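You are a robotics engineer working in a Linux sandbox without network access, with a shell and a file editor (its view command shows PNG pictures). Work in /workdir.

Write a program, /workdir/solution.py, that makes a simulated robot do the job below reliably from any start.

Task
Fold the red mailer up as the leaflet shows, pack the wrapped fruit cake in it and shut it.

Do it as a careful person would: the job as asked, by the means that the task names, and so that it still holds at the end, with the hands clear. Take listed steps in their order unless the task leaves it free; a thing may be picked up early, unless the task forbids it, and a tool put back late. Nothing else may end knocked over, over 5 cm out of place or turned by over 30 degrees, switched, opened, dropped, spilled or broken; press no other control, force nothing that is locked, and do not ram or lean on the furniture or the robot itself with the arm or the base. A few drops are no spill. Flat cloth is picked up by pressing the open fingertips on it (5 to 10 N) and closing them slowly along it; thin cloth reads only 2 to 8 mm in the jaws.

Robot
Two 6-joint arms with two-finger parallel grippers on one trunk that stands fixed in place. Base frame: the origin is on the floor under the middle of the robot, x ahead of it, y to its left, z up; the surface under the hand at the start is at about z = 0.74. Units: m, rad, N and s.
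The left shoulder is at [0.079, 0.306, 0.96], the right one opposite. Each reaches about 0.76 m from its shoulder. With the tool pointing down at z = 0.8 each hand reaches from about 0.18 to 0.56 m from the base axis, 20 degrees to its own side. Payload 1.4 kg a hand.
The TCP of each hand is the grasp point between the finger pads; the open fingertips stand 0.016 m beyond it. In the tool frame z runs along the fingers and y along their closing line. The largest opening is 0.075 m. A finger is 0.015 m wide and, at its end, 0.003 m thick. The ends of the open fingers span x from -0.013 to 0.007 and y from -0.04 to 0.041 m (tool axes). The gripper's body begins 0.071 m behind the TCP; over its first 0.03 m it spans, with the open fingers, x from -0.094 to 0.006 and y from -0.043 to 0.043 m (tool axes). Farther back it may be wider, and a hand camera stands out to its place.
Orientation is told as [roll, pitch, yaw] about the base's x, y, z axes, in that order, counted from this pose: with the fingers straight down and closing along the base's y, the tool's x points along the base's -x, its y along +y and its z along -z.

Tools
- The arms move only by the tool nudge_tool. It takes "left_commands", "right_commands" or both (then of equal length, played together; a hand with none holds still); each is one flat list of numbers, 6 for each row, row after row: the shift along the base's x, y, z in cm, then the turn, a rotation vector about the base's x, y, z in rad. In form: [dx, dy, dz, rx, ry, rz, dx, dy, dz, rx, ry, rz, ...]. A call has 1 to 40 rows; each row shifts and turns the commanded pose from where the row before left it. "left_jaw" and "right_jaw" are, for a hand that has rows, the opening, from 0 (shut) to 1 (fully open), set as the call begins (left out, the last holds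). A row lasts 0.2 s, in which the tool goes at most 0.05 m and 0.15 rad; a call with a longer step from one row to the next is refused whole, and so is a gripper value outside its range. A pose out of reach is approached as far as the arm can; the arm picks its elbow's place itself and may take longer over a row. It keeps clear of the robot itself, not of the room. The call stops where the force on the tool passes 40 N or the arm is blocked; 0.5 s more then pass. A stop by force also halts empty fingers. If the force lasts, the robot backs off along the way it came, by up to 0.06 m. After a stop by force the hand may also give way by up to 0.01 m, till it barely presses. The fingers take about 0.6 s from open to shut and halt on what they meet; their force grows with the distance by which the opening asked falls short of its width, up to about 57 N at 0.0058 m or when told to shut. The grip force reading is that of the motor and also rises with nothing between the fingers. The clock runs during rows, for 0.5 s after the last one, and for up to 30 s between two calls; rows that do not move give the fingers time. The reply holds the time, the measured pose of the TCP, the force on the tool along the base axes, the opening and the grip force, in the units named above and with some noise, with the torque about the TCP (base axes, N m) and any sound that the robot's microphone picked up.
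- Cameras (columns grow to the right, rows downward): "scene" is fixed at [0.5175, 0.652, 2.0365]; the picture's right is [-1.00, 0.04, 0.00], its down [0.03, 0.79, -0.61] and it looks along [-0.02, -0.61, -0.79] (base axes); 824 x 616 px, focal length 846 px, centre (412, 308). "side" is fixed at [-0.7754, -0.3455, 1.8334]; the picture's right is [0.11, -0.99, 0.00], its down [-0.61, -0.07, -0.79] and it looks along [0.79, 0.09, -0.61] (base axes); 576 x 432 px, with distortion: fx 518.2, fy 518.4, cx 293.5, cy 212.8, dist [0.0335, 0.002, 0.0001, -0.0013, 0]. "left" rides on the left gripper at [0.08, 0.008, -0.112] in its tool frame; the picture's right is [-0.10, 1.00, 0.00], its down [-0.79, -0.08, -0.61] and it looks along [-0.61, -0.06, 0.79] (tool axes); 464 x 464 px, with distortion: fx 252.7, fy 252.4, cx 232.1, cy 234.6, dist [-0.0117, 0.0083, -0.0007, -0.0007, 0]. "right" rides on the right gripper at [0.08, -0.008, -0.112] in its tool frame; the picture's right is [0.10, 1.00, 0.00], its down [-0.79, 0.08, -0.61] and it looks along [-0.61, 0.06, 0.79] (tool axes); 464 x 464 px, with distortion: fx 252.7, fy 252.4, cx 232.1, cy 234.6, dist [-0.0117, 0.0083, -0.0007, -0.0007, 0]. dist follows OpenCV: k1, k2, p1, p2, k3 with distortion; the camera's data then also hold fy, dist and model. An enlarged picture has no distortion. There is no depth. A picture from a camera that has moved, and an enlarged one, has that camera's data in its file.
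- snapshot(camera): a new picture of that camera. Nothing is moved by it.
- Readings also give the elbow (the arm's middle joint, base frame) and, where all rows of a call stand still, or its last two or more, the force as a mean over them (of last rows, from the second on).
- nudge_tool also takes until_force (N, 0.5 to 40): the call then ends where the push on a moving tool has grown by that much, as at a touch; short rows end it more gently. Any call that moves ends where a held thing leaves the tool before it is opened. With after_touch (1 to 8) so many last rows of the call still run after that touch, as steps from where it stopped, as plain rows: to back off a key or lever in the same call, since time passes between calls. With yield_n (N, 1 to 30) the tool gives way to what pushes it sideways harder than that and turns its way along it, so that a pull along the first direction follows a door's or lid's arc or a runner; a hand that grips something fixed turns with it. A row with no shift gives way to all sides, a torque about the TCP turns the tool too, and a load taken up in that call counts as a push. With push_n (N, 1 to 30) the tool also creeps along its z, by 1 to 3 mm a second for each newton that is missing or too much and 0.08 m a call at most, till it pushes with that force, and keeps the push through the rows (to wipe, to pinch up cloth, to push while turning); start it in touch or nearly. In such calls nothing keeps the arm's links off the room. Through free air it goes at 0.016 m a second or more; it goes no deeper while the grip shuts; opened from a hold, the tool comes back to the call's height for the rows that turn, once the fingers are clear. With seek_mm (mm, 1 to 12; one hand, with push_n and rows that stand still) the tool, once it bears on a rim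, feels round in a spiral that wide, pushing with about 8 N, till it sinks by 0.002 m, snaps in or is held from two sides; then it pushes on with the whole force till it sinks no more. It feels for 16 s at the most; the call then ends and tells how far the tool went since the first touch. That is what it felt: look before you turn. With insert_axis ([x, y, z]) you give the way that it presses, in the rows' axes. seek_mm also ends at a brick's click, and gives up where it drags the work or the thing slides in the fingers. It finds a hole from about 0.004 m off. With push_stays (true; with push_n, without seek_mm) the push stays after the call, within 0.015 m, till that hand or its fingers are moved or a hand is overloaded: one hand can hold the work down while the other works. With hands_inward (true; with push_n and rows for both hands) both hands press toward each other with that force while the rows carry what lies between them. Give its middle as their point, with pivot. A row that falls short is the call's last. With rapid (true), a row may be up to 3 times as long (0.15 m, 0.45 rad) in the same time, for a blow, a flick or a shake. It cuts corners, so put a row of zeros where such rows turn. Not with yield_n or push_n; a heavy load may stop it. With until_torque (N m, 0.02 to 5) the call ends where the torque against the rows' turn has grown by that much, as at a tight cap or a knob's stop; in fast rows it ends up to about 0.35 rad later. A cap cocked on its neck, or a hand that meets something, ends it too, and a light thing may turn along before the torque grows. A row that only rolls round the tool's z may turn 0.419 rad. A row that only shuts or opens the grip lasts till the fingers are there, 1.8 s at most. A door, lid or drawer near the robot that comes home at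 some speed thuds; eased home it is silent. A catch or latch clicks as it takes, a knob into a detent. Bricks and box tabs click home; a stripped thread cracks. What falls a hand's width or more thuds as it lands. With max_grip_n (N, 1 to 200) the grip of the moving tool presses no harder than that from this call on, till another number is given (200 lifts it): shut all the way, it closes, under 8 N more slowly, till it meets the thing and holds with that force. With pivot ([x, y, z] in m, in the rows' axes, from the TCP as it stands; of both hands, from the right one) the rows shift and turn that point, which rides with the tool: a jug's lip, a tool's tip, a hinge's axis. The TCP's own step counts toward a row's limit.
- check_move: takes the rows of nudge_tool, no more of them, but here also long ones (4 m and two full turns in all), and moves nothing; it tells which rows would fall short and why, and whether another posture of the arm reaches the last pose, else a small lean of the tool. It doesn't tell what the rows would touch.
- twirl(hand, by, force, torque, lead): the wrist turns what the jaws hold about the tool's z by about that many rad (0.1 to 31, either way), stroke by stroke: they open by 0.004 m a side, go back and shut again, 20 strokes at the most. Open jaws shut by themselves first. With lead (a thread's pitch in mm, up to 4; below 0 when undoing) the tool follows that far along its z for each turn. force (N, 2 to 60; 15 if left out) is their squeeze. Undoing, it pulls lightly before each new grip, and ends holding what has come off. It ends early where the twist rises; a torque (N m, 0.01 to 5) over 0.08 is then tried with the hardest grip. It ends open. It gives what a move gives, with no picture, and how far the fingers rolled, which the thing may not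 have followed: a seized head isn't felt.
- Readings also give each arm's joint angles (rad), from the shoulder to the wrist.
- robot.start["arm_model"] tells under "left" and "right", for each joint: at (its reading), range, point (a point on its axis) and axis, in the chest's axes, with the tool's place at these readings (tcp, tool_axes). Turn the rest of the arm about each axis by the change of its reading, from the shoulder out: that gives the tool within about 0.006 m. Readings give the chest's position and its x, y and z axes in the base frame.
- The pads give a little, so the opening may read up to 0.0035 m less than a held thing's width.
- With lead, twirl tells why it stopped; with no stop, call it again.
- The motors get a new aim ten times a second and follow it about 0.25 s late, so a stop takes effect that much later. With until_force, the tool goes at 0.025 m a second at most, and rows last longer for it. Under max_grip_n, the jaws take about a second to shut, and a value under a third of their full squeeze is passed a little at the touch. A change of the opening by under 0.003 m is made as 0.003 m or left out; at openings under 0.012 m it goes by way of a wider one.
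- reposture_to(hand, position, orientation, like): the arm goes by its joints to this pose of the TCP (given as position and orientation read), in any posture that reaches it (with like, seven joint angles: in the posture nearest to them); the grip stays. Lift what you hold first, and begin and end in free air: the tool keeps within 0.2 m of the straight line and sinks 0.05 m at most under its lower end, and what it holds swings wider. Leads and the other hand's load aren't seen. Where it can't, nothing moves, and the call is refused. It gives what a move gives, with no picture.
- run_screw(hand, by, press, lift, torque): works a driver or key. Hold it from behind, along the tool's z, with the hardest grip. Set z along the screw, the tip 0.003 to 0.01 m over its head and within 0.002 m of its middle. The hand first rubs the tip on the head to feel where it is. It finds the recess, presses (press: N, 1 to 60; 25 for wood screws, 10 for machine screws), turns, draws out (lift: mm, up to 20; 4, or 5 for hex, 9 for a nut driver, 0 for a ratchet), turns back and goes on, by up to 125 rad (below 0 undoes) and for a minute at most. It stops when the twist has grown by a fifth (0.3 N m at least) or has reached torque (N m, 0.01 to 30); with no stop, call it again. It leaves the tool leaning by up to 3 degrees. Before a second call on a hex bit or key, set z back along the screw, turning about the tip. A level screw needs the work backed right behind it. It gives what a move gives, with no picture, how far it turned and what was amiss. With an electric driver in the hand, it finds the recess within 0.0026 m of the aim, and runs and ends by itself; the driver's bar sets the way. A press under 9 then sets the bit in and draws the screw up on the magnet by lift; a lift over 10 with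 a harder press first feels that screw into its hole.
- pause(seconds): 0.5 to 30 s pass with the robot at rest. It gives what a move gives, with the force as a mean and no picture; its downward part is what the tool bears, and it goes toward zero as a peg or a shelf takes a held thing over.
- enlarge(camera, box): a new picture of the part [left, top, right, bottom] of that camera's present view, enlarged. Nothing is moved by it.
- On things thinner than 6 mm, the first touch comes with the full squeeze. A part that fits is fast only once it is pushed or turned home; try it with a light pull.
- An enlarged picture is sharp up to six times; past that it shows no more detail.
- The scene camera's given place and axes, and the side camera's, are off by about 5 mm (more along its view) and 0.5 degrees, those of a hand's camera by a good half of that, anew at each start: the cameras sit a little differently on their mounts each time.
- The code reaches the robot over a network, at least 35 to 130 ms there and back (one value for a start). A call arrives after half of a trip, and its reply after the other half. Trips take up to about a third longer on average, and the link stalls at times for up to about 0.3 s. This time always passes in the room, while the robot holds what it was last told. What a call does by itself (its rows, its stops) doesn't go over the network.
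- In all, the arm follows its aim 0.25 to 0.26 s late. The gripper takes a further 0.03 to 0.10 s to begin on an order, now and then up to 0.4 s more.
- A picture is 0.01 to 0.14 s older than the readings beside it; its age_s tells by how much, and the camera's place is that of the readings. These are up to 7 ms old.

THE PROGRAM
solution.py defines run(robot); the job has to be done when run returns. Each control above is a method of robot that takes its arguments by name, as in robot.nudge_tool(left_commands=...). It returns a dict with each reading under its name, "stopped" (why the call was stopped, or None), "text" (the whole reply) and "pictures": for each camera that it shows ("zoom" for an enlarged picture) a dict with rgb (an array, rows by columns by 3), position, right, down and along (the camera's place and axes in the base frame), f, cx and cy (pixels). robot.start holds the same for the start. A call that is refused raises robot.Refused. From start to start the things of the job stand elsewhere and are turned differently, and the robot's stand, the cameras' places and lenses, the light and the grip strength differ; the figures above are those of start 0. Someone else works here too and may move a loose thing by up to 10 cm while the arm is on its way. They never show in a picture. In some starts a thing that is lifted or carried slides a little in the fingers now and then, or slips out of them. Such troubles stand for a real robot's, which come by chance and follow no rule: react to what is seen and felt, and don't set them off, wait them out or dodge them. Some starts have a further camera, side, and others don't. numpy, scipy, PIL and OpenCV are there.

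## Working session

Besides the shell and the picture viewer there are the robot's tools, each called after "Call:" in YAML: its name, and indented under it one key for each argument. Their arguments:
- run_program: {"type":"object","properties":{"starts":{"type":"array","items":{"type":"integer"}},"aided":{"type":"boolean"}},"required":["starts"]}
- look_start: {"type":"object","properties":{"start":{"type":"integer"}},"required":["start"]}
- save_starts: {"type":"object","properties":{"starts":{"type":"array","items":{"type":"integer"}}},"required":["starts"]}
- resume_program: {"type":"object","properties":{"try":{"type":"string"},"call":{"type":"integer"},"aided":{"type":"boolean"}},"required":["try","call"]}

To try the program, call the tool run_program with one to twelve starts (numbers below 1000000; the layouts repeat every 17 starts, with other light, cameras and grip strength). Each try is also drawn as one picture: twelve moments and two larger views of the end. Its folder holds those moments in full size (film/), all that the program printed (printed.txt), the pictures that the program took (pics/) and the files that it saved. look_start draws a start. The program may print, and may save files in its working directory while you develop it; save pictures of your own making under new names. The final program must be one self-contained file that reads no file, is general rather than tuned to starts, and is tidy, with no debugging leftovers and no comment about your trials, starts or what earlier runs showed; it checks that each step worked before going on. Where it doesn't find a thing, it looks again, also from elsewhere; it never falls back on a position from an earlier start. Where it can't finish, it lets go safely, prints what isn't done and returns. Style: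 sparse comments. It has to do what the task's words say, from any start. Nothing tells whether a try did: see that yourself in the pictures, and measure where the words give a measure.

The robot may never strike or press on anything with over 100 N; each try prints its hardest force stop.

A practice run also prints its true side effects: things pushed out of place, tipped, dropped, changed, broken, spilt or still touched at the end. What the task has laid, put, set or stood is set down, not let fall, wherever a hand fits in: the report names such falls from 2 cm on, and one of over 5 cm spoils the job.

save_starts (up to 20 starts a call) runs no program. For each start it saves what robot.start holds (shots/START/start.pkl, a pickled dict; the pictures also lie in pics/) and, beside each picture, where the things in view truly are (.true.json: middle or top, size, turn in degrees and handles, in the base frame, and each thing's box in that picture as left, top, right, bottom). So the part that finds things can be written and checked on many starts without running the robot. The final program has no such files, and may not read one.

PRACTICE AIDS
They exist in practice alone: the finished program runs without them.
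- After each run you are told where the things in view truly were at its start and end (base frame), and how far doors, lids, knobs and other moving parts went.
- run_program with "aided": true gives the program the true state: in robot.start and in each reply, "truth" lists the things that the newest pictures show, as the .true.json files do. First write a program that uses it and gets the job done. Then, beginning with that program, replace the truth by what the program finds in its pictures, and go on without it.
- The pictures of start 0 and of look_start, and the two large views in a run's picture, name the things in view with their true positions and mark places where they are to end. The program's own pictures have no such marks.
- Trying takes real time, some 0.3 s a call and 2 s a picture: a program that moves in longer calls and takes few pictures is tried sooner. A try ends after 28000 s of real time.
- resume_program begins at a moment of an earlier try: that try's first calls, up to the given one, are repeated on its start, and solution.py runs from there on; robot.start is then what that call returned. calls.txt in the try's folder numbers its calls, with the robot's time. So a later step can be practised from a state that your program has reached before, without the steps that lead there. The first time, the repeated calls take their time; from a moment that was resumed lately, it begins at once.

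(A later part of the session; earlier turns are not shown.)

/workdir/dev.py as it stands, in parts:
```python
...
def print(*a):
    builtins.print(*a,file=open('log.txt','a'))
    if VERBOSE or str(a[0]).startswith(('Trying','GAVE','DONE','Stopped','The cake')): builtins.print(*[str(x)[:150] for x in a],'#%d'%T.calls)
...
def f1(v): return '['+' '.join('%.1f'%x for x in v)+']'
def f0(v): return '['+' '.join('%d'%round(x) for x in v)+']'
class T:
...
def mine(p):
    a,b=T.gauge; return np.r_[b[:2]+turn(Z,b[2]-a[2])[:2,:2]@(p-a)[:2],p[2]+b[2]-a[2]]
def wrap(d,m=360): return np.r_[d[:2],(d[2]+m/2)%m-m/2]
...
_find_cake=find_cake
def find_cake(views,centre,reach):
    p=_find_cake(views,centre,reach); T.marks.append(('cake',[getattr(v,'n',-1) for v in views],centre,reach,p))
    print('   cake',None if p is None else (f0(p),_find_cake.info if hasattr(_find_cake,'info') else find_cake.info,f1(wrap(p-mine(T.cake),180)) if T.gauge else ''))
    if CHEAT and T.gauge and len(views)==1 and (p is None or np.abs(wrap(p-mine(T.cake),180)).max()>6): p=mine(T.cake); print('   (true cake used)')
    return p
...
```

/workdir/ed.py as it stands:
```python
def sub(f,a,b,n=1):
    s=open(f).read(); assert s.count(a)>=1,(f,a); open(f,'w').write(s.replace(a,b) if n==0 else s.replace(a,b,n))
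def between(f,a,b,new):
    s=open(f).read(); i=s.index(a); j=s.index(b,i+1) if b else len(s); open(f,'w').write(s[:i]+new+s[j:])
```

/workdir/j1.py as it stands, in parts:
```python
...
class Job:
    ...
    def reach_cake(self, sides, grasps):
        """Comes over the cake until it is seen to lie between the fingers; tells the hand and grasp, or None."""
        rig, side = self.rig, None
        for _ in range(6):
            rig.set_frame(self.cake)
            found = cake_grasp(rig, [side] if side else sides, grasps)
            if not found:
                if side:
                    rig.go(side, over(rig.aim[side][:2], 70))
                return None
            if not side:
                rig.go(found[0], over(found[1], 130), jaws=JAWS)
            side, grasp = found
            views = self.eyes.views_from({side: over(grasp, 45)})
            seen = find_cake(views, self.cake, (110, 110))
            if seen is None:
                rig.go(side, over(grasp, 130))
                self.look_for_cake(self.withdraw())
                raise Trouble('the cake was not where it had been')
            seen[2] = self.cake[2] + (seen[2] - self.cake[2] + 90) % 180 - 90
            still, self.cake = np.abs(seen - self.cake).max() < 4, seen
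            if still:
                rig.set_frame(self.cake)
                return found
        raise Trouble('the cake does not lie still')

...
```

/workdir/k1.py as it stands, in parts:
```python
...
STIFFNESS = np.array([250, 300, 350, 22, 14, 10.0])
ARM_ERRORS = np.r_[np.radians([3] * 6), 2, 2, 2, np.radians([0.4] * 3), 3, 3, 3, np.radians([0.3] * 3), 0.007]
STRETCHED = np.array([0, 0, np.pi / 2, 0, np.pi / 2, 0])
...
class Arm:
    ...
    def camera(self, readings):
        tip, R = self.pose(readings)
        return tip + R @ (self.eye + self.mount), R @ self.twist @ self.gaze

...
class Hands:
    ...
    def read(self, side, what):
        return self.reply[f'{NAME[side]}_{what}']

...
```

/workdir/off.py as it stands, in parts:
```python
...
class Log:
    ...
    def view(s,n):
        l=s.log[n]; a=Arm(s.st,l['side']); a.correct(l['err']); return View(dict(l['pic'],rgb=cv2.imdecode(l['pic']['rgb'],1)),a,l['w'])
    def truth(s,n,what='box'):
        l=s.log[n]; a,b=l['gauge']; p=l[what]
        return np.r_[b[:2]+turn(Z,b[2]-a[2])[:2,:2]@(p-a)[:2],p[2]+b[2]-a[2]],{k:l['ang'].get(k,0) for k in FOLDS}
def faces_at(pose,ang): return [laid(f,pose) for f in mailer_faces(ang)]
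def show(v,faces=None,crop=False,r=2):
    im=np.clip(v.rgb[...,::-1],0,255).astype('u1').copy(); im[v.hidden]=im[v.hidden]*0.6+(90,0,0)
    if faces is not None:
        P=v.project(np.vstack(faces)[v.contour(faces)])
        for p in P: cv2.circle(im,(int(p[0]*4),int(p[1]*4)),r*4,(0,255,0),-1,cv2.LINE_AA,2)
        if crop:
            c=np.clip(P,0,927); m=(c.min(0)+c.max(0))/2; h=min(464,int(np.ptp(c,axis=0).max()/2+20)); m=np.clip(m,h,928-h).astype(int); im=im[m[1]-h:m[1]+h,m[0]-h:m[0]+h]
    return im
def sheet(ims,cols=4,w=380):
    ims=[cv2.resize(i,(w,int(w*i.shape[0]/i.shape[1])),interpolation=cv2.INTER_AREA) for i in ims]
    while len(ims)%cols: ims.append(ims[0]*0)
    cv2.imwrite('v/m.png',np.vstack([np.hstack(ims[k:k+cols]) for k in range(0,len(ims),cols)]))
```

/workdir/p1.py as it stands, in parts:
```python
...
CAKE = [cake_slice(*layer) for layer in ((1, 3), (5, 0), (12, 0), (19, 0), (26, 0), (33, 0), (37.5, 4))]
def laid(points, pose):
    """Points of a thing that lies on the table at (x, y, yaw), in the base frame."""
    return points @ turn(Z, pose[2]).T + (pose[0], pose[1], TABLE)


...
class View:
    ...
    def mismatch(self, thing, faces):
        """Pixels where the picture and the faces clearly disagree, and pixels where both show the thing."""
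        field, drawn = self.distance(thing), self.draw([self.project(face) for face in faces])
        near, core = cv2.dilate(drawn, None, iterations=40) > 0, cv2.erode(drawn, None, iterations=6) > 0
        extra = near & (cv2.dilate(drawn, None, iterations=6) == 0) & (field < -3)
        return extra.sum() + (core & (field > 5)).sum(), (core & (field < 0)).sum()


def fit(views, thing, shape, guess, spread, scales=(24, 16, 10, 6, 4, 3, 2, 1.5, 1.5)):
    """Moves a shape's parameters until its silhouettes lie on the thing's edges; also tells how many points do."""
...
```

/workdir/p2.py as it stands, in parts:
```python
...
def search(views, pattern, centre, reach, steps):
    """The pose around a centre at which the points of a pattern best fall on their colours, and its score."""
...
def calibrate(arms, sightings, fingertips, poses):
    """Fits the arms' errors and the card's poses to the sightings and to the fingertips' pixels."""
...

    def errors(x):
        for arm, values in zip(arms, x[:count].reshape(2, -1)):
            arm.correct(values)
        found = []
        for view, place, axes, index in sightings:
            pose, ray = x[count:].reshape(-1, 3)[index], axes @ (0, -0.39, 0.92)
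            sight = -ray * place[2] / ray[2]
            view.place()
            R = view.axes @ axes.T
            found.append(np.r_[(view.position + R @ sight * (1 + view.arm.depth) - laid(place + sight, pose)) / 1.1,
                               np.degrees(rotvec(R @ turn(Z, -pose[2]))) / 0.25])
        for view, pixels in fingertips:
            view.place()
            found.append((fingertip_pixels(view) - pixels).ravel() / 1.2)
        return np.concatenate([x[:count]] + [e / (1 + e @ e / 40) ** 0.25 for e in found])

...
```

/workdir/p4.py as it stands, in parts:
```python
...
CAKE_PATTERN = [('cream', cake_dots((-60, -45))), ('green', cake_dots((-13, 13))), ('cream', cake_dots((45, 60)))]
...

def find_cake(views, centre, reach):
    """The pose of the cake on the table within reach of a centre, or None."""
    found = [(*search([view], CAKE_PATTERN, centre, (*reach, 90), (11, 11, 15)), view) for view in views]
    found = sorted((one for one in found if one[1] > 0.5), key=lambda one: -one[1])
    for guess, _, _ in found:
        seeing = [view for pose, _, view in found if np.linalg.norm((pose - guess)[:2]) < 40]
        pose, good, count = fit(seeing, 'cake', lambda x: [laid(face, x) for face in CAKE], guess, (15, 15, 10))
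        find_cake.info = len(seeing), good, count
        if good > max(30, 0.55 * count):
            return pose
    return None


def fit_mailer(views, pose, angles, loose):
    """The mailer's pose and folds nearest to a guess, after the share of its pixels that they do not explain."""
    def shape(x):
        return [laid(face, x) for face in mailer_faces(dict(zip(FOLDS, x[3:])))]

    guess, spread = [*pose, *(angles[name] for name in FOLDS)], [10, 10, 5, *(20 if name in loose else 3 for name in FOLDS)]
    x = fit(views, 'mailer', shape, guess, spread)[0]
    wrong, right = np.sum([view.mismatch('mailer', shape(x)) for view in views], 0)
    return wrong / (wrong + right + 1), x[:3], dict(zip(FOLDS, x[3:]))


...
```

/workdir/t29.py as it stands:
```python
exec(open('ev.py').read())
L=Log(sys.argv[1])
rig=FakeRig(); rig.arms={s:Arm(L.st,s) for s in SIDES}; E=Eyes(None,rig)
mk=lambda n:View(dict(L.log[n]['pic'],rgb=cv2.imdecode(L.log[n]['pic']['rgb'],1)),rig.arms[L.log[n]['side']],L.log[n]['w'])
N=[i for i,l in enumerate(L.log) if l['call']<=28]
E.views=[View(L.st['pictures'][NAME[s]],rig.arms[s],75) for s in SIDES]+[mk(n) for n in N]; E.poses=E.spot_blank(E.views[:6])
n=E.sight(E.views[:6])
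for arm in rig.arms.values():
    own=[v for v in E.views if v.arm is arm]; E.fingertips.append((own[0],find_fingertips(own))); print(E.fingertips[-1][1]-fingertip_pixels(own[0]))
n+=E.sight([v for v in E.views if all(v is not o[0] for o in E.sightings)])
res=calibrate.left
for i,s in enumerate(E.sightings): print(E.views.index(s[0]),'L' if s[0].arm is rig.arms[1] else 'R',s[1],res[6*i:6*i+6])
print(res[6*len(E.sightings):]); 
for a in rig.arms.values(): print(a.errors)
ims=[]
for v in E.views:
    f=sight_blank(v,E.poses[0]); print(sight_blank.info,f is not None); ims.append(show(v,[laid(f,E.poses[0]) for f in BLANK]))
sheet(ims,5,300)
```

View /workdir/v/m.png

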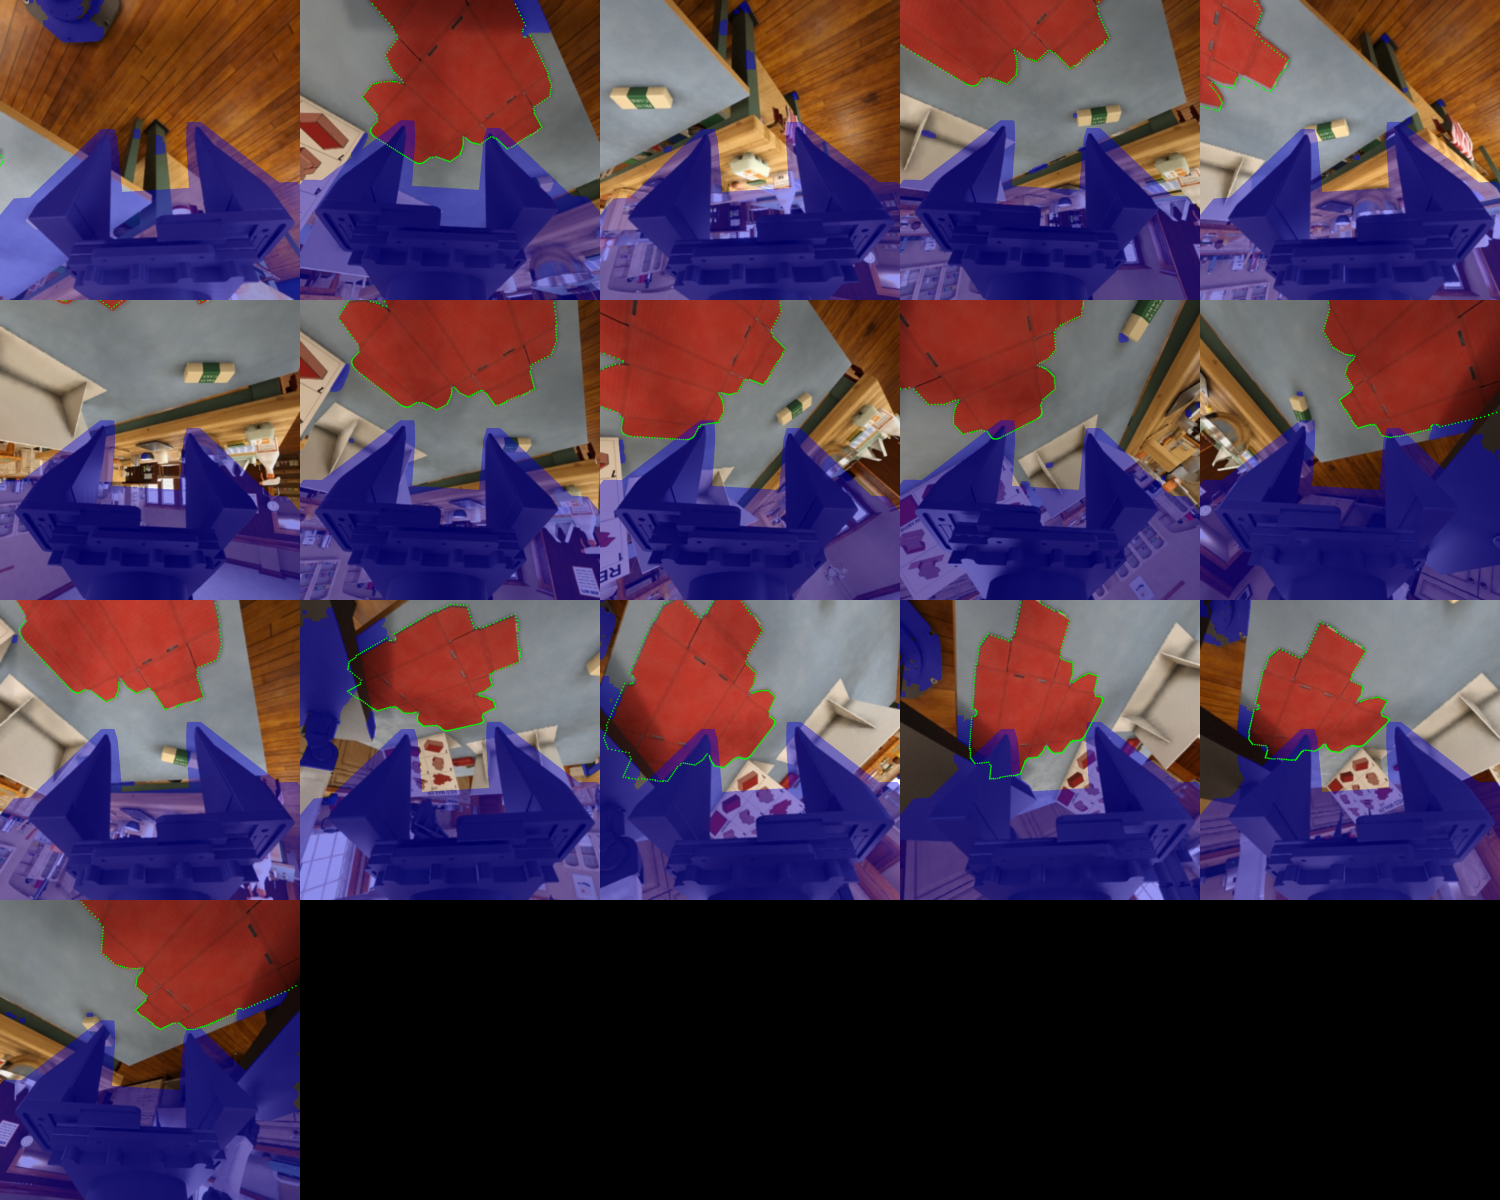

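```bash
cd /workdir && for s in 7 0; do echo == $s; head -42 runs/076_start$s/log.txt | grep -v "^   cake" | cut -c1-260; done
```

```text
== 7
cal 3/6 [332.4 -94.8 -76.7] true [ 331. -106.  -77.] rms 0.45
cal 6/11 [331.7 -97.9 -76.9] true [ 331. -106.  -77.] rms 0.64
room -45.0 94 [356 66 -30] [392 -24 0] [392 -24 0]
> park_cake #28 t45
   TROUBLE None an arm fell short of its aim r[-75 -129 194] e[0 0 0] F[-2 -1 0] w75.0 box[-191 -192 -70]/0 cake[-1 -2 180]/0 <right hand out of reach, approached as far as the arm can: row 8 (row 8: the arm would meet the other arm; short by 0.007 m and 0.035
Trying again: an arm fell short of its aim
look #39 bad 0.001 [332 -99 -77] err [-0.1 -0.7 0.2]
> park_cake #39 t62
   TROUBLE None an arm fell short of its aim r[-75 -127 194] e[0 0 0] F[-3 -1 0] w75.0 <right hand out of reach, approached as far as the arm can: row 8 (row 8: the arm would meet the other arm; short by 0.006 m and 0.017 rad)>
Trying again: an arm fell short of its aim
look #50 bad 0.001 [332 -99 -77] err [-0.1 -1.0 0.2]
> park_cake #50 t80
   TROUBLE None an arm fell short of its aim r[-75 -131 194] e[0 0 0] F[0 -1 0] w75.0 <right hand out of reach, approached as far as the arm can: row 8 (row 8: the arm would meet the other arm; short by 0.006 m and 0.017 rad)>
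Trying again: an arm fell short of its aim
look #61 bad 0.001 [331 -99 -77] err [-0.8 -1.1 0.3]
> park_cake #61 t97
   TROUBLE None an arm fell short of its aim r[-74 -129 195] e[0 0 0] F[-1 -1 0] w75.0 <right hand out of reach, approached as far as the arm can: row 8 (row 8: the arm would meet the other arm; short by 0.007 m and 0.035 rad)>
Trying again: an arm fell short of its aim
look #72 bad 0.001 [331 -99 -77] err [-0.5 -1.0 0.3]
> park_cake #72 t115
   TROUBLE None an arm fell short of its aim r[-75 -130 193] e[0 0 0] F[-1 -1 1] w75.0 <right hand out of reach, approached as far as the arm can: row 8 (row 8: the arm would meet the other arm; short by 0.007 m and 0.035 rad)>
Trying again: an arm fell short of its aim
look #83 bad 0.001 [332 -99 -77] err [0.3 -0.7 0.1] Rr=-6(0) Ri=-6(0)
> park_cake #83 t133
   TROUBLE None an arm fell short of its aim r[-77 -129 194] e[0 0 0] F[-2 -2 0] w75.0 <right hand out of reach, approached as far as the arm can: row 8 (row 8: the arm would meet the other arm; short by 0.007 m and 0.035 rad)>
Trying again: an arm fell short of its aim
look #94 bad 0.000 [331 -99 -77] err [-0.3 -0.9 0.3] Rr=-6(0) Ri=-7(0)
> park_cake #94 t150
   TROUBLE None an arm fell short of its aim r[-74 -130 193] e[0 0 0] F[-1 -1 0] w75.0 <right hand out of reach, approached as far as the arm can: row 8 (row 8: the arm would meet the other arm; short by 0.006 m and 0.017 rad)>
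Trying again: an arm fell short of its aim
look #105 bad 0.001 [332 -99 -77] err [-0.1 -0.8 0.2] Rr=-7(0) Ri=-7(0)
> park_cake #105 t168
   TROUBLE None an arm fell short of its aim r[-75 -130 196] e[0 0 0] F[0 -1 0] w75.0 <right hand out of reach, approached as far as the arm can: row 8 (row 8: the arm would meet the other arm; short by 0.007 m and 0.035 rad)>
Trying again: an arm fell short of its aim
== 0
cal 4/6 [430.4 -213.5 -17.9] true [ 430. -214.  -18.] rms 0.58
cal 8/10 [435.8 -211.3 -17.9] true [ 430. -214.  -18.] rms 0.60
room -45.0 202 [377 -69 -26] [395 -60 0] [395 -60 0]
> park_cake #28 t45
   shifted l[13 162 34] e[-1 1 2] F[-4 0 -3] w55.0 box[-86 -321 -3]/0 cake[14 161 -172]/1
   left cake l[-12 157 110] e[1 -1 0] F[4 1 0] w74.9
look #44 bad 0.000 [436 -211 -18] err [0.3 -0.1 0.3]
> slide #44 t72
   touch l[498 -13 4] e[-1 0 2] F[0 0 3] w0.0
   press l[498 -11 1] e[-1 2 -2] F[-1 1 13] w0.0
   touch r[373 -410 5] e[-1 0 3] F[0 0 9] w0.0
   press r[371 -410 4] e[-2 0 0] F[1 0 16] w0.0
   TROUBLE dragged stopped in row 11 (right hand): the force on the tool passed its limit at 40 N (the readings are from after the stop); the commanded pose is now the measured one l[488 70 4] e[0 0 0] F[0 0 0] w0.0 r[327 -310 5] e[0 0 0] F[1 0 2] w0.0 box[410
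Trying again: stopped in row 11 (right hand): the force on the tool passed its limit at 40 N (the readings are from after the stop); the commanded pose is now the measured one
look #61 bad 0.000 [409 -139 -22] err [-0.2 -1.3 0.2]
> slide #61 t102
   touch l[486 56 5] e[0 2 3] F[-3 2 1] w0.0
   press l[485 58 1] e[-1 3 -2] F[1 0 12] w0.0
   touch r[333 -332 4] e[0 0 3] F[0 0 4] w0.0
   press r[333 -332 4] e[0 0 1] F[0 0 8] w0.0
   TROUBLE dragged an arm fell short of its aim l[473 115 2] e[0 0 0] F[1 -5 8] w0.0 r[294 -263 4] e[0 0 0] F[3 -1 5] w0.0 box[391 -92 -25]/0 <right hand out of reach, approached as far as the arm can: row 6 (row 6: the arm would meet the robot's body; short b
Trying again: an arm fell short of its aim
   TROUBLE None an arm fell short of its aim r[293 -262 4] e[0 0 0] F[2 -1 4] w0.0 <right hand out of reach, approached as far as the arm can: row 1 (row 1: the arm would meet the robot's body; short by 0.014 m and 0.0 rad)>
look #78 bad 0.000 [386 -91 -25] err [-1.3 -0.8 0.1]
> slide #78 t129
   touch l[475 98 4] e[1 0 3] F[0 0 2] w0.0 box[388 -90 -25]/0
   press l[473 98 2] e[-1 1 -1] F[1 1 11] w0.0
   touch r[284 -279 3] e[-16 2 2] F[-1 -2 10] w0.0
   press r[284 -279 3] e[-15 1 0] F[1 0 12] w0.0
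   TROUBLE dragged an arm fell short of its aim l[474 101 3] e[0 0 0] F[2 -4 10] w0.0 r[283 -278 3] e[0 0 0] F[0 -4 13] w0.0 <right hand out of reach, approached as far as the arm can: row 1 (row 1: the arm would meet the robot's body; short by 0.011 m and 0.0
Trying again: an arm fell short of its aim
   TROUBLE None an arm fell short of its aim r[283 -278 3] e[0 0 0] F[1 -2 11] w0.0 <right hand out of reach, approached as far as the arm can: row 1 (row 1: the arm would meet the robot's body; short by 0.014 m and 0.0 rad)>
look #95 bad 0.000 [386 -90 -25] err [-0.7 -0.5 0.3]
> slide #95 t155
   touch l[473 100 4] e[1 1 3] F[-1 -1 1] w0.0
   press l[472 100 3] e[-1 1 -1] F[1 0 10] w0.0
```

```bash
cd /workdir && grep -v "^   cake" runs/076_start11/log.txt | head -150 | cut -c1-220
```

```text
cal 4/6 [433.7 -165.5 -29.7] true [ 434. -155.  -28.] rms 0.73
cal 8/10 [435.6 -167.5 -29.4] true [ 434. -155.  -28.] rms 0.65
room -1.5 308 [407 42 -2] [389 -9 2] [389 -9 2]
> park_cake #28 t46
   shifted l[-151 55 30] e[-2 -1 -2] F[1 1 -4] w55.1 box[129 -366 20]/0 cake[-154 48 -128]/1
   left cake l[-166 34 109] e[0 0 -1] F[0 0 0] w74.9 cake[-155 45 -128]/0
look #44 bad 0.000 [436 -167 -29] err [0.1 0.0 0.0]
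> slide #44 t74
   touch l[537 14 5] e[-1 0 3] F[-2 0 3] w0.0
   press l[537 15 3] e[-1 1 0] F[-1 0 14] w0.0
   touch r[333 -349 4] e[-1 0 2] F[-1 0 9] w0.0
   press r[332 -349 3] e[-2 -1 0] F[0 0 16] w0.0
   TROUBLE dragged stopped in row 9 (right hand): the force on the tool passed its limit at 40 N (the readings are from after the stop); the commanded pose is now the measured one l[522 65 5] e[0 0 0] F[-2 2 3] w0.0 r[34
Trying again: stopped in row 9 (right hand): the force on the tool passed its limit at 40 N (the readings are from after the stop); the commanded pose is now the measured one
look #61 bad 0.000 [434 -133 -25] err [0.9 -0.3 -0.4]
> slide #61 t104
   touch l[521 57 5] e[0 1 4] F[-1 0 2] w0.0
   press l[521 58 3] e[-1 2 0] F[-2 0 10] w0.0
   touch r[346 -319 4] e[-1 2 2] F[-2 0 9] w0.0
   press r[346 -322 4] e[-1 0 0] F[0 0 14] w0.0
   TROUBLE dragged stopped in row 8 (right hand): the force on the tool passed its limit at 40 N (the readings are from after the stop); the commanded pose is now the measured one l[505 109 6] e[0 0 0] F[0 0 1] w0.0 r[36
Trying again: stopped in row 8 (right hand): the force on the tool passed its limit at 40 N (the readings are from after the stop); the commanded pose is now the measured one
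look #78 bad 0.000 [432 -91 -20] err [0.8 -0.5 -0.9]
> slide #78 t133
   touch l[505 104 5] e[1 0 4] F[-2 2 2] w0.0
   press l[503 104 3] e[-1 0 0] F[0 0 16] w0.0
   touch r[361 -284 4] e[0 2 3] F[-2 0 11] w0.0
   press r[360 -285 4] e[0 1 0] F[-1 0 13] w0.0
   dragged l[424 246 4] e[9 -4 0] F[3 -4 8] w0.0 r[388 -186 3] e[-11 -20 0] F[-3 -7 20] w0.0 box[420 2 -9]/0
look #94 bad 0.000 [420 7 -9] err [0.4 1.5 0.2] Lw=5(0)
> slide #94 t160
   touch l[453 211 4] e[0 -1 3] F[-1 1 4] w0.0 box[420 5 -9]/0
   press l[454 212 4] e[0 0 0] F[-2 0 13] w0.0
   touch r[387 -197 5] e[1 1 3] F[-1 -1 7] w0.0
   press r[387 -199 5] e[0 0 1] F[0 0 13] w0.0
   dragged l[427 244 4] e[13 -6 0] F[4 -3 8] w0.0 r[392 -177 4] e[-8 -11 0] F[-3 -6 18] w0.0 box[414 22 -6]/0
look #110 bad 0.000 [415 25 -6] err [0.7 1.7 -0.7] Lw=5(0)
> slide #110 t186
   touch l[438 230 5] e[1 -2 3] F[0 0 3] w0.0
   press l[437 230 3] e[0 -2 0] F[-2 1 11] w0.0
   touch r[393 -180 5] e[0 2 3] F[-2 -1 10] w0.0
   press r[392 -181 4] e[-1 1 0] F[0 0 16] w0.0
   dragged l[425 244 4] e[11 -6 0] F[4 -3 9] w0.0 r[395 -171 4] e[-5 -5 1] F[-2 -5 17] w0.0 box[411 30 -4]/0
look #126 bad 0.000 [412 32 -5] err [0.5 1.1 -0.3]
> slide #126 t211
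   touch l[430 238 4] e[1 -2 3] F[-1 0 5] w0.0
   press l[429 239 4] e[1 0 0] F[0 2 14] w0.0
   touch r[394 -173 5] e[0 2 3] F[0 1 8] w0.0
   press r[394 -174 4] e[-1 1 0] F[-1 -1 16] w0.0
   dragged l[423 245 3] e[9 -5 0] F[4 -3 8] w0.0 r[394 -169 4] e[-6 -3 1] F[-3 -4 15] w0.0 box[410 32 -4]/0
look #142 bad 0.000 [411 34 -4] err [1.1 1.8 0.2] Lw=5(0)
cal 15/16 [435.8 -167.3 -29.5] [410.0 33.5 -4.2] true [403.  44.  -3.] rms 0.74
room -1.5 308 [407 42 -2] [389 -9 2] [389 -9 2]
look #184 bad 0.000 [411 33 -4] err [0.7 -0.4 -0.0]
> fold_front_wall 1 160 #184 t299
   touch r[20 17 4] e[0 2 3] F[0 -1 5] w0.0
   press r[18 13 -3] e[-2 -2 -4] F[0 -2 24] w0.0
   edge l[-122 80 -19] e[1 2 1] F[-10 1 6] w0.0
   arc l[-25 80 29] e[-10 2 5] F[-5 2 17] w0.0 Rfe=-17 fr=143 Lfe=-17
   off l[-77 76 50] e[1 -2 1] F[1 0 0] w0.0 Rfe=-13 fr=88 Lfe=-13
   front done l[-76 76 111] e[1 -2 1] F[0 0 0] w0.0 r[19 17 108] e[-1 2 -2] F[-1 0 0] w0.0
look #201 bad 0.004 [412 33 -4] err [0.8 -1.4 -0.2] fr=89(87) Lfe=2(-13) Rfe=1(-13)
> slide #201 t343
   carried l[-85 -11 27] e[1 0 2] F[-1 1 0] w2.3 box[-18 -41 7]/0
   let go l[-87 -1 99] e[1 -3 0] F[0 -2 -1] w28.1
look #215 bad 0.003 [392 -7 2] err [0.4 -0.8 -0.8] Lfe=3(-13) Rfe=1(-13)
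> break_back_crease 1 #215 t364
   touch r[95 -53 5] e[0 2 3] F[-2 -1 4] w0.0 box[2 1 1]/0
   press r[89 -58 -4] e[-6 -3 -6] F[-4 -1 26] w0.0
   swung l[18 49 134] e[2 -1 -1] F[-6 3 -3] w2.3 box[35 3 0]/62 Ro=2 fr=48 ba=62
   eased l[-30 48 93] e[2 -2 0] F[1 0 0] w2.3 box[13 2 0]/33 fr=76 ba=33
   released r[85 -130 147] e[0 0 -3] F[0 0 -1] w0.0
   lowered l[-60 49 27] e[2 -1 2] F[1 -1 0] w2.3 box[2 3 0]/0 fr=88 ba=29
   let go l[-63 80 95] e[1 -2 2] F[0 -1 -1] w28.5 box[-22 15 -1]/29 fr=81
look #237 bad 0.087 [396 11 0] err [26.6 3.7 -0.8] fr=70(81) ba=-11(28) Lfe=-2(-13) Rfe=0(-13)
> slide #237 t408
Trying again: the front wall is not in the fingers
look #248 bad 0.084 [404 0 -8] err [0.6 -0.8 -0.1] fr=74(82) ba=-7(28) Lfe=-5(-13) Rfe=-2(-13)
> break_back_crease 1 #248 t428
   touch r[97 -55 5] e[2 0 3] F[1 0 2] w0.0 box[-1 0 0]/0 Ro=0 fr=73 ba=1
   press r[92 -60 -2] e[-3 -5 -5] F[-3 -1 26] w0.0
   swung l[11 50 136] e[0 0 0] F[-5 2 -4] w2.3 box[33 1 0]/63 Ro=2 fr=33 ba=62
   eased l[-38 51 94] e[0 1 0] F[1 -1 0] w2.3 box[10 1 0]/34 fr=62 ba=33
   released r[85 -131 145] e[0 -1 -5] F[1 1 -1] w0.0
   lowered l[-68 50 25] e[0 0 1] F[1 -1 0] w2.3 box[0 1 0]/0 fr=74 ba=29
   let go l[-87 82 90] e[0 0 0] F[0 0 0] w28.1 fr=72
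look #270 bad 0.000 [405 0 -9] err [0.6 -0.7 -0.4] fr=73(72) ba=27(29) Lfe=-5(-13) Rfe=-4(-13)
> crease_back_wall 1 150 #270 t473
   touch r[-2 -206 1] e[-2 -1 1] F[0 -1 11] w0.0 Ro=0
   press r[-4 -208 -1] e[-4 -3 -2] F[2 1 27] w0.0
   under l[281 64 65] e[8 9 6] F[7 5 1] w0.0 box[0 1 0]/2
   arc l[-49 57 141] e[-11 2 2] F[0 0 2] w0.0 box[0 1 0]/0 ba=125 li=8
   slid l[26 54 48] e[-12 -1 1] F[-2 1 4] w0.0 ba=131 li=2
   pressed l[17 54 38] e[-2 -1 7] F[1 -1 19] w0.0 Rbe=-8 ba=142 Lbe=-8
   off l[117 54 196] e[-2 -1 1] F[-3 0 0] w0.0 box[-3 0 1]/0 Rbe=-13 ba=88 Lbe=-13
look #290 bad 0.001 [403 0 -8] err [0.4 -1.1 -0.9] ba=87(88) Lfe=-4(-13) Lbe=-13(-13) Rfe=-4(-13) Rbe=-14(-13)
> fold_ear 1 1 160 #290 t528
   touch r[0 -205 1] e[0 0 1] F[-1 -1 12] w0.0
   press r[-3 -207 -1] e[-3 -2 -1] F[2 0 28] w0.0
   at ear l[100 148 14] e[0 0 1] F[1 0 1] w0.0
   ear l[49 74 36] e[3 1 2] F[-2 1 1] w0.0 ba=69 Lbe=145
   off l[-3 173 71] e[0 -1 1] F[1 1 -1] w0.0 Lbe=86
look #306 bad 0.001 [403 0 -8] err [0.7 -0.4 -1.0] ba=69(69) Lfe=-3(-13) Lbe=89(86) Rfe=-5(-13)
> fold_ear -1 1 160 #306 t571
   touch l[-12 62 4] e[-2 0 2] F[0 0 1] w0.0
   press l[-13 62 2] e[-3 0 -2] F[0 1 14] w0.0
   at ear r[102 -148 10] e[-1 0 -1] F[0 0 0] w0.0
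   ear r[57 -75 37] e[0 -2 -1] F[-2 -2 2] w0.0 Rbe=154 ba=62
   off r[7 -173 78] e[1 1 -2] F[1 0 -1] w0.0 Rbe=92 ba=65
look #322 bad 0.002 [403 1 -8] err [0.8 0.3 -1.0] ba=65(65) Lfe=-3(-13) Rbe=93(92)
> fold_ear 1 1 155 #322 t615
   touch r[-1 -206 1] e[-1 -1 1] F[0 -2 11] w0.0
   press r[-3 -208 -1] e[-3 -3 -2] F[2 0 29] w0.0
   at ear l[-105 140 34] e[1 -1 3] F[0 0 1] w0.0
   ear l[-58 75 41] e[-4 0 0] F[2 0 0] w0.0 fr=63 Lfe=153
   off l[-50 131 118] e[0 -1 0] F[1 -1 -1] w0.0 Lfe=91
look #338 bad 0.001 [403 1 -8] err [0.6 0.0 -0.9] fr=63(63) Lfe=91(91)
> fold_ear -1 1 155 #338 t660
   touch l[-12 63 4] e[-2 1 2] F[1 1 1] w0.0
   press l[-12 62 2] e[-2 0 -1] F[0 0 11] w0.0 Rfe=-11 fr=66
   at ear r[-110 -142 29] e[-1 -1 0] F[0 0 1] w0.0
   ear r[-70 -87 35] e[-11 -13 -6] F[-1 -4 4] w0.0 box[3 3 3]/0 Rfe=16 fr=92 ba=66
   off r[-59 -132 116] e[-3 0 -4] F[0 -2 -1] w0.0 box[9 4 6]/0 Rfe=11 fr=72
look #354 bad 0.002 [413 2 -2] err [0.6 -1.6 -0.2] fr=72(72) Rfe=83(11)
> crease_side 1 #354 t705
   upright l[-63 68 26] e[-2 0 1] F[-2 0 4] w2.3 fr=89
   rolled l[-64 113 48] e[-2 0 1] F[-2 1 7] w2.3 box[-1 61 0]/63 ba=69 Lo=64
   back l[-62 68 28] e[0 0 2] F[-2 1 1] w2.3 box[0 0 0]/0 Lo=34
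   let go l[-63 53 99] e[-1 0 0] F[0 1 -1] w28.1 fr=72 ba=72
look #371 bad 0.003 [414 -1 -3] err [1.2 -1.6 -0.6] fr=73(72) Lo=29(33) Rfe=83(11) Ro=-5(0)
> crease_side -1 #371 t742
   upright r[-64 -69 24] e[-2 -1 -1] F[0 1 3] w2.3 fr=90
   rolled r[-57 -111 50] e[5 3 2] F[0 3 8] w2.3 box[6 -43 3]/17 Ro=3 Rr=11 fr=88 Ri=3
   back r[-62 -62 24] e[0 6 -2] F[-2 -2 4] w2.3 box[3 9 1]/0 Ro=1 Rr=1 fr=90 Ri=1 ba=74
   let go r[-63 -53 96] e[-2 0 -2] F[-1 -1 -2] w28.1 fr=72 ba=76
look #388 bad 0.002 [420 5 -2] err [1.1 -1.6 -0.2] fr=73(72) Rfe=83(11) Ro=-5(0)
> slide #388 t779
   carried l[-101 19 26] e[0 -1 2] F[0 1 0] w2.3 box[-28 -14 5]/0
   let go l[-125 32 95] e[-1 1 0] F[0 0 -1] w28.1
look #402 bad 0.003 [392 -9 2] err [0.9 -1.1 -0.5] Rfe=83(11) Ro=-5(0)
> crease_side -1 #402 t801
   upright r[-65 -69 24] e[-3 -1 -1] F[-1 -1 4] w2.3 fr=90
   rolled r[-58 -110 49] e[3 3 1] F[-2 4 10] w2.3 box[4 -43 3]/17 Ro=3 Rr=11 fr=88 Ri=3
   back r[-62 -61 23] e[0 7 -2] F[0 0 4] w2.3 box[4 9 1]/0 Ro=1 Rr=1 fr=90 Ri=1
   let go r[-65 -51 96] e[-4 1 -2] F[0 0 -1] w28.1 fr=72 ba=78
look #419 bad 0.002 [397 -1 2] err [1.3 -0.8 -0.6] fr=73(72) Rfe=83(11) Ro=-4(0)
> park_cake #419 t837
   shifted l[68 -249 34] e[-4 0 2] F[-5 2 -3] w55.1 cake[64 -245 158]/0
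   left cake l[46 -240 110] e[-1 -1 0] F[0 -1 -1] w74.9 box[-188 -309 3]/0 cake[62 -244 158]/0 ba=81
look #437 bad 0.002 [389 2 6] err [0.7 -1.2 -0.6] Rfe=83(11)
```

```bash
cd /workdir && cat > t30.py <<'E'
exec(open('off.py').read())
L=Log(sys.argv[1]); c=int(sys.argv[2])
m=[m for m in L.looks if L.log[m[1][0]]['call']>c-12][0]
V=[L.view(n) for n in m[1]]; p,a=L.truth(m[1][0])
print(m[4]); 
for nm,(pp,aa) in dict(true=(p,a),got=(m[5],m[6])).items(): print(nm,[v.mismatch('mailer',faces_at(pp,aa)) for v in V])
print(fit_mailer(V,m[2],m[3],m[4])[0],fit_mailer(V,m[2],{**m[3],**m[4]},m[4])[0])
sheet([show(v,faces_at(m[5],m[6]),True) for v in V],2,600)
E
python3 t30.py 076_start11 354
```

```text
{('front ear', -1): 87, 'front': 72}
true [(np.int64(816), np.int64(130620)), (np.int64(0), np.int64(127240)), (np.int64(0), np.int64(122920)), (np.int64(0), np.int64(119496))]
got [(np.int64(843), np.int64(129753)), (np.int64(316), np.int64(125504)), (np.int64(0), np.int64(120144)), (np.int64(0), np.int64(118274))]
0.001644017769897954 0.0023421948730384876
```

View /workdir/v/m.png

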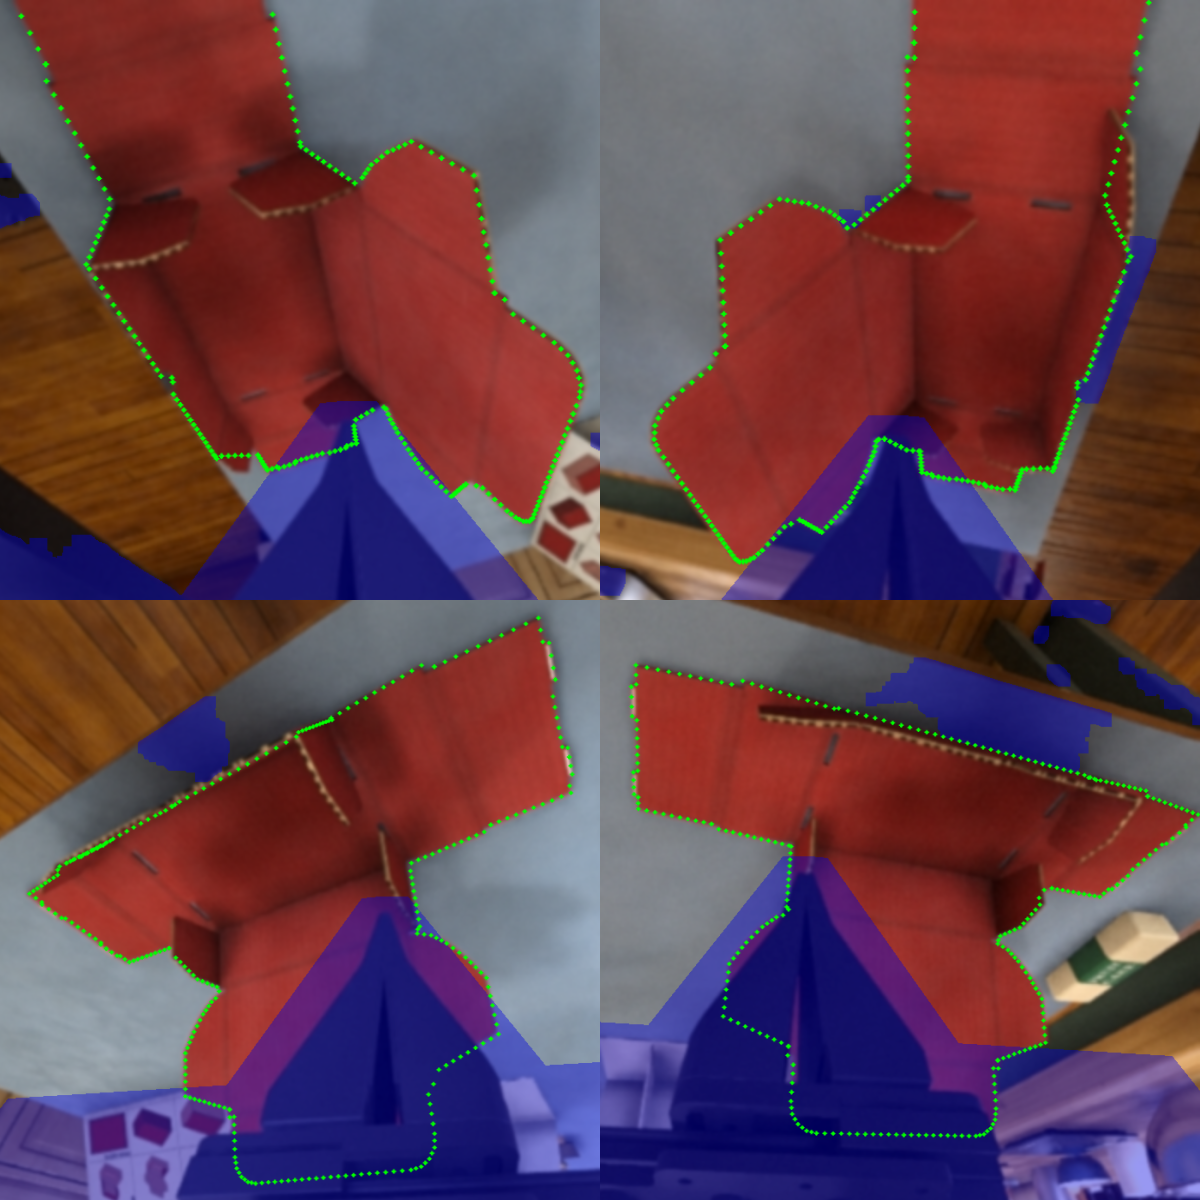

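```bash
cd /workdir && cat > e.py <<'E'
from ed import *
# calibration
sub('k1.py',"np.radians([0.4] * 3), 3, 3, 3, np.radians","np.radians([0.4] * 3), 2.5, 2.5, 5, np.radians")
sub('k1.py',"return tip + R @ (self.eye + self.mount), R @ self.twist @ self.gaze","return tip + R @ (self.eye + self.gaze @ self.mount), R @ self.twist @ self.gaze")
sub('p2.py',"    def errors(x):\n        for arm","    def errors(x, tolerance):\n        for arm")
between('p2.py',"        return np.concatenate([x[:count]] + [e /",None,'''        return np.concatenate([x[:count]] + [e / (1 + e @ e / 30) ** tolerance for e in found])

    x = np.concatenate([arm.errors for arm in arms] + list(poses))
    for tolerance in (0.25, 0.5):
        x = least_squares(errors, x, ftol=1e-3, max_nfev=20, args=(tolerance,)).x
    calibrate.left = errors(x, 0)[count:]
    return x[count:].reshape(-1, 3)
''')
# cake
between('p4.py','def find_cake','def fit_mailer','''def find_cake(views, centre, reach):
    """The pose of the cake on the table within reach of a centre, or None; near views count most."""
    def shape(x):
        return [laid(face, x) for face in CAKE]

    found = []
    for view in views:
        guess, score = search([view], CAKE_PATTERN, centre, (*reach, 90), (11, 11, 15))
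        if score > 0.5:
            pose, good, count = fit([view], 'cake', shape, guess, (15, 15, 10))
            wrong, right = view.mismatch('cake', shape(pose))
            if good > 30 and (good > 0.6 * count or wrong < 0.07 * right):
                found.append((right, pose))
    if not found:
        return None
    best = max(found, key=lambda one: one[0])[1]
    weights, poses = zip(*((weight, aligned(pose, best)) for weight, pose in found if np.linalg.norm((pose - best)[:2]) < 40))
    return np.average(poses, 0, weights)


''')
sub('p4.py','def find_cake','''def aligned(pose, other):
    """The cake's pose with its ends named as in another."""
    return np.r_[pose[:2], other[2] + (pose[2] - other[2] + 90) % 180 - 90]


def find_cake''')
sub('j1.py',"            seen[2] = self.cake[2] + (seen[2] - self.cake[2] + 90) % 180 - 90\n","            seen = aligned(seen, self.cake)\n")
sub('dev.py',"(f0(p),_find_cake.info if hasattr(_find_cake,'info') else find_cake.info,f1(wrap(p-mine(T.cake),180)) if T.gauge else '')","f0(p)+(f1(wrap(p-mine(T.cake),180)) if T.gauge else '')")
E
python3 e.py && python3 t29.py 076_start5 | head -22
```

```text
[[11.6 -2.5]
 [-6.  -1.6]]
[[-13.3  -0.9]
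 [-15.4   0.4]]
1 R [ -21.3 -136.1  384. ] [-0.8  0.  -0.2  1.3  0.4  0.3]
3 R [-76.1 -26.7 410.2] [ 1.5  0.4 -0.1  0.4 -0.6  0.2]
6 R [ -55.1 -134.6  383.2] [ 0.1  0.5 -0.1 -0.7  0.5 -0.5]
7 R [ -20.4 -164.8  379.8] [-0.4  0.1  0.3 -0.6  0.7 -0.2]
8 R [-112.4  -58.1  381. ] [-0.6 -0.5  0.3  0.8  0.4 -0.1]
9 R [  76.3 -171.6  388.2] [ 0.6 -0.1 -0.4 -0.6  0.2 -0.3]
10 L [-149.8   -7.1  382.6] [-0.   0.2 -0.2 -0.8  0.8 -0.1]
11 L [-285.1  213.6  354.4] [ 0.5 -0.8 -0.7 -0.6 -0.6  0.2]
12 L [-166.2  109.1  404.3] [  4.1  -0.9  -5.4  -3.4 -10.   -2.1]
13 L [-210.4  192.4  379.8] [ 0.5  0.4  0.7  1.3 -0.6  0.4]
14 L [-166.5  333.2  360.7] [-1.  -0.3  0.2  0.1  0.  -0. ]
15 R [ 192.  -150.4  359.5] [-0.3  0.2  0.7 -0.4 -0.9  0.5]
[-0.6 -0.1  0.6  0.  -0.1  0.3  0.4 -0.2]
[-1.   0.1  0.2  1.1 -0.2  0.3  0.1  0.8  0.3  0.4  0.5  0.1 -0.2 -0.5  1.6  0.5 -0.9 -0.1 -2.3]
[ 0.3 -0.1 -0.  -0.9 -1.   1.4 -0.1 -0.8 -0.6 -0.8  0.   0.   1.3 -0.3  0.1 -0.5 -1.3  0.2 -0.9]
(0, 5, np.int64(11), np.int64(0)) False
(177, 177, np.int64(0), np.int64(191280)) True
(0, 0, np.int64(0), np.int64(0)) False
```

```bash
cd /workdir && python3 - <<'E'
import pickle,numpy as np
for i in range(17):
    s=pickle.load(open(f'shots/{i}/start.pkl','rb'))
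    print(i,*[(k,p['rgb'].shape[:2],round(p['f'],1),round(p.get('fy',0),1),round(p['cx'],1),round(p['cy'],1),p.get('model'),p.get('dist')) for k,p in s['pictures'].items() if k in('left',)], list(s['pictures']))
E
cat > t31.py <<'E'
exec(open('off.py').read())
for r in sys.argv[1:]:
    L=Log(r); o=[]; seen=set()
    for m in L.cakes:
        if min(m[1])<0 or len(o)>25: continue
        t=L.truth(m[1][0],'cake')[0]; key=(len(m[1]),tuple(np.round(t/5)),tuple(m[3]))
        if key in seen: continue
        seen.add(key)
        p=find_cake([L.view(n) for n in m[1]],m[2],m[3])
        o.append('%d:'%len(m[1])+('-' if p is None else '%.0f/%.0f'%(np.linalg.norm((p-t)[:2]),((p-t)[2]+90)%180-90))+('' if m[4] is not None else '*'))
    print(r,*o)
E
python3 t31.py 076_start4 076_start12 076_start5 076_start11 076_start0
```

```text
0 ('left', (464, 464), 252.7, 252.4, 232.1, 234.6, 'radial', array([-0.0117,  0.0083, -0.0007, -0.0007,  0.    ])) ['scene', 'right', 'left', 'side']
1 ('left', (464, 464), 252.7, 252.4, 232.1, 234.6, 'radial', array([-0.0117,  0.0083, -0.0007, -0.0007,  0.    ])) ['scene', 'right', 'left', 'side']
2 ('left', (464, 464), 252.7, 252.4, 232.1, 234.6, 'radial', array([-0.0117,  0.0083, -0.0007, -0.0007,  0.    ])) ['scene', 'right', 'left', 'side']
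3 ('left', (464, 464), 252.7, 252.4, 232.1, 234.6, 'radial', array([-0.0117,  0.0083, -0.0007, -0.0007,  0.    ])) ['scene', 'right', 'left', 'side']
4 ('left', (464, 464), 252.7, 252.4, 232.1, 234.6, 'radial', array([-0.0117,  0.0083, -0.0007, -0.0007,  0.    ])) ['scene', 'right', 'left', 'side']
5 ('left', (464, 464), 252.7, 252.4, 232.1, 234.6, 'radial', array([-0.0117,  0.0083, -0.0007, -0.0007,  0.    ])) ['scene', 'right', 'left', 'side']
6 ('left', (464, 464), 252.7, 252.4, 232.1, 234.6, 'radial', array([-0.0117,  0.0083, -0.0007, -0.0007,  0.    ])) ['scene', 'right', 'left', 'side']
7 ('left', (464, 464), 252.7, 252.4, 232.1, 234.6, 'radial', array([-0.0117,  0.0083, -0.0007, -0.0007,  0.    ])) ['scene', 'right', 'left', 'side']
8 ('left', (464, 464), 252.7, 252.4, 232.1, 234.6, 'radial', array([-0.0117,  0.0083, -0.0007, -0.0007,  0.    ])) ['scene', 'right', 'left', 'side']
9 ('left', (464, 464), 252.7, 252.4, 232.1, 234.6, 'radial', array([-0.0117,  0.0083, -0.0007, -0.0007,  0.    ])) ['scene', 'right', 'left', 'side']
10 ('left', (464, 464), 252.7, 252.4, 232.1, 234.6, 'radial', array([-0.0117,  0.0083, -0.0007, -0.0007,  0.    ])) ['scene', 'right', 'left', 'side']
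11 ('left', (464, 464), 252.7, 252.4, 232.1, 234.6, 'radial', array([-0.0117,  0.0083, -0.0007, -0.0007,  0.    ])) ['scene', 'right', 'left', 'side']
12 ('left', (464, 464), 252.7, 252.4, 232.1, 234.6, 'radial', array([-0.0117,  0.0083, -0.0007, -0.0007,  0.    ])) ['scene', 'right', 'left', 'side']
13 ('left', (464, 464), 252.7, 252.4, 232.1, 234.6, 'radial', array([-0.0117,  0.0083, -0.0007, -0.0007,  0.    ])) ['scene', 'right', 'left', 'side']
14 ('left', (464, 464), 252.7, 252.4, 232.1, 234.6, 'radial', array([-0.0117,  0.0083, -0.0007, -0.0007,  0.    ])) ['scene', 'right', 'left', 'side']
15 ('left', (464, 464), 252.7, 252.4, 232.1, 234.6, 'radial', array([-0.0117,  0.0083, -0.0007, -0.0007,  0.    ])) ['scene', 'right', 'left', 'side']
16 ('left', (464, 464), 252.7, 252.4, 232.1, 234.6, 'radial', array([-0.0117,  0.0083, -0.0007, -0.0007,  0.    ])) ['scene', 'right', 'left', 'side']
076_start4 2:4/0 4:4/1 1:8/0*
076_start12 2:6/-0 4:6/-0 2:5/-0 4:5/-1 1:3/-1*
076_start5 2:-* 4:16/1* 7:9/-0* 4:15/-1 2:-* 4:10/-2* 7:8/0* 4:13/-0 1:6/0 4:15/1 4:9/1 1:3/1 4:-* 2:5/-0
076_start11 1:5/-1 4:11/3 1:5/-1 4:2/-1
076_start0 1:7/-0 4:6/0
```

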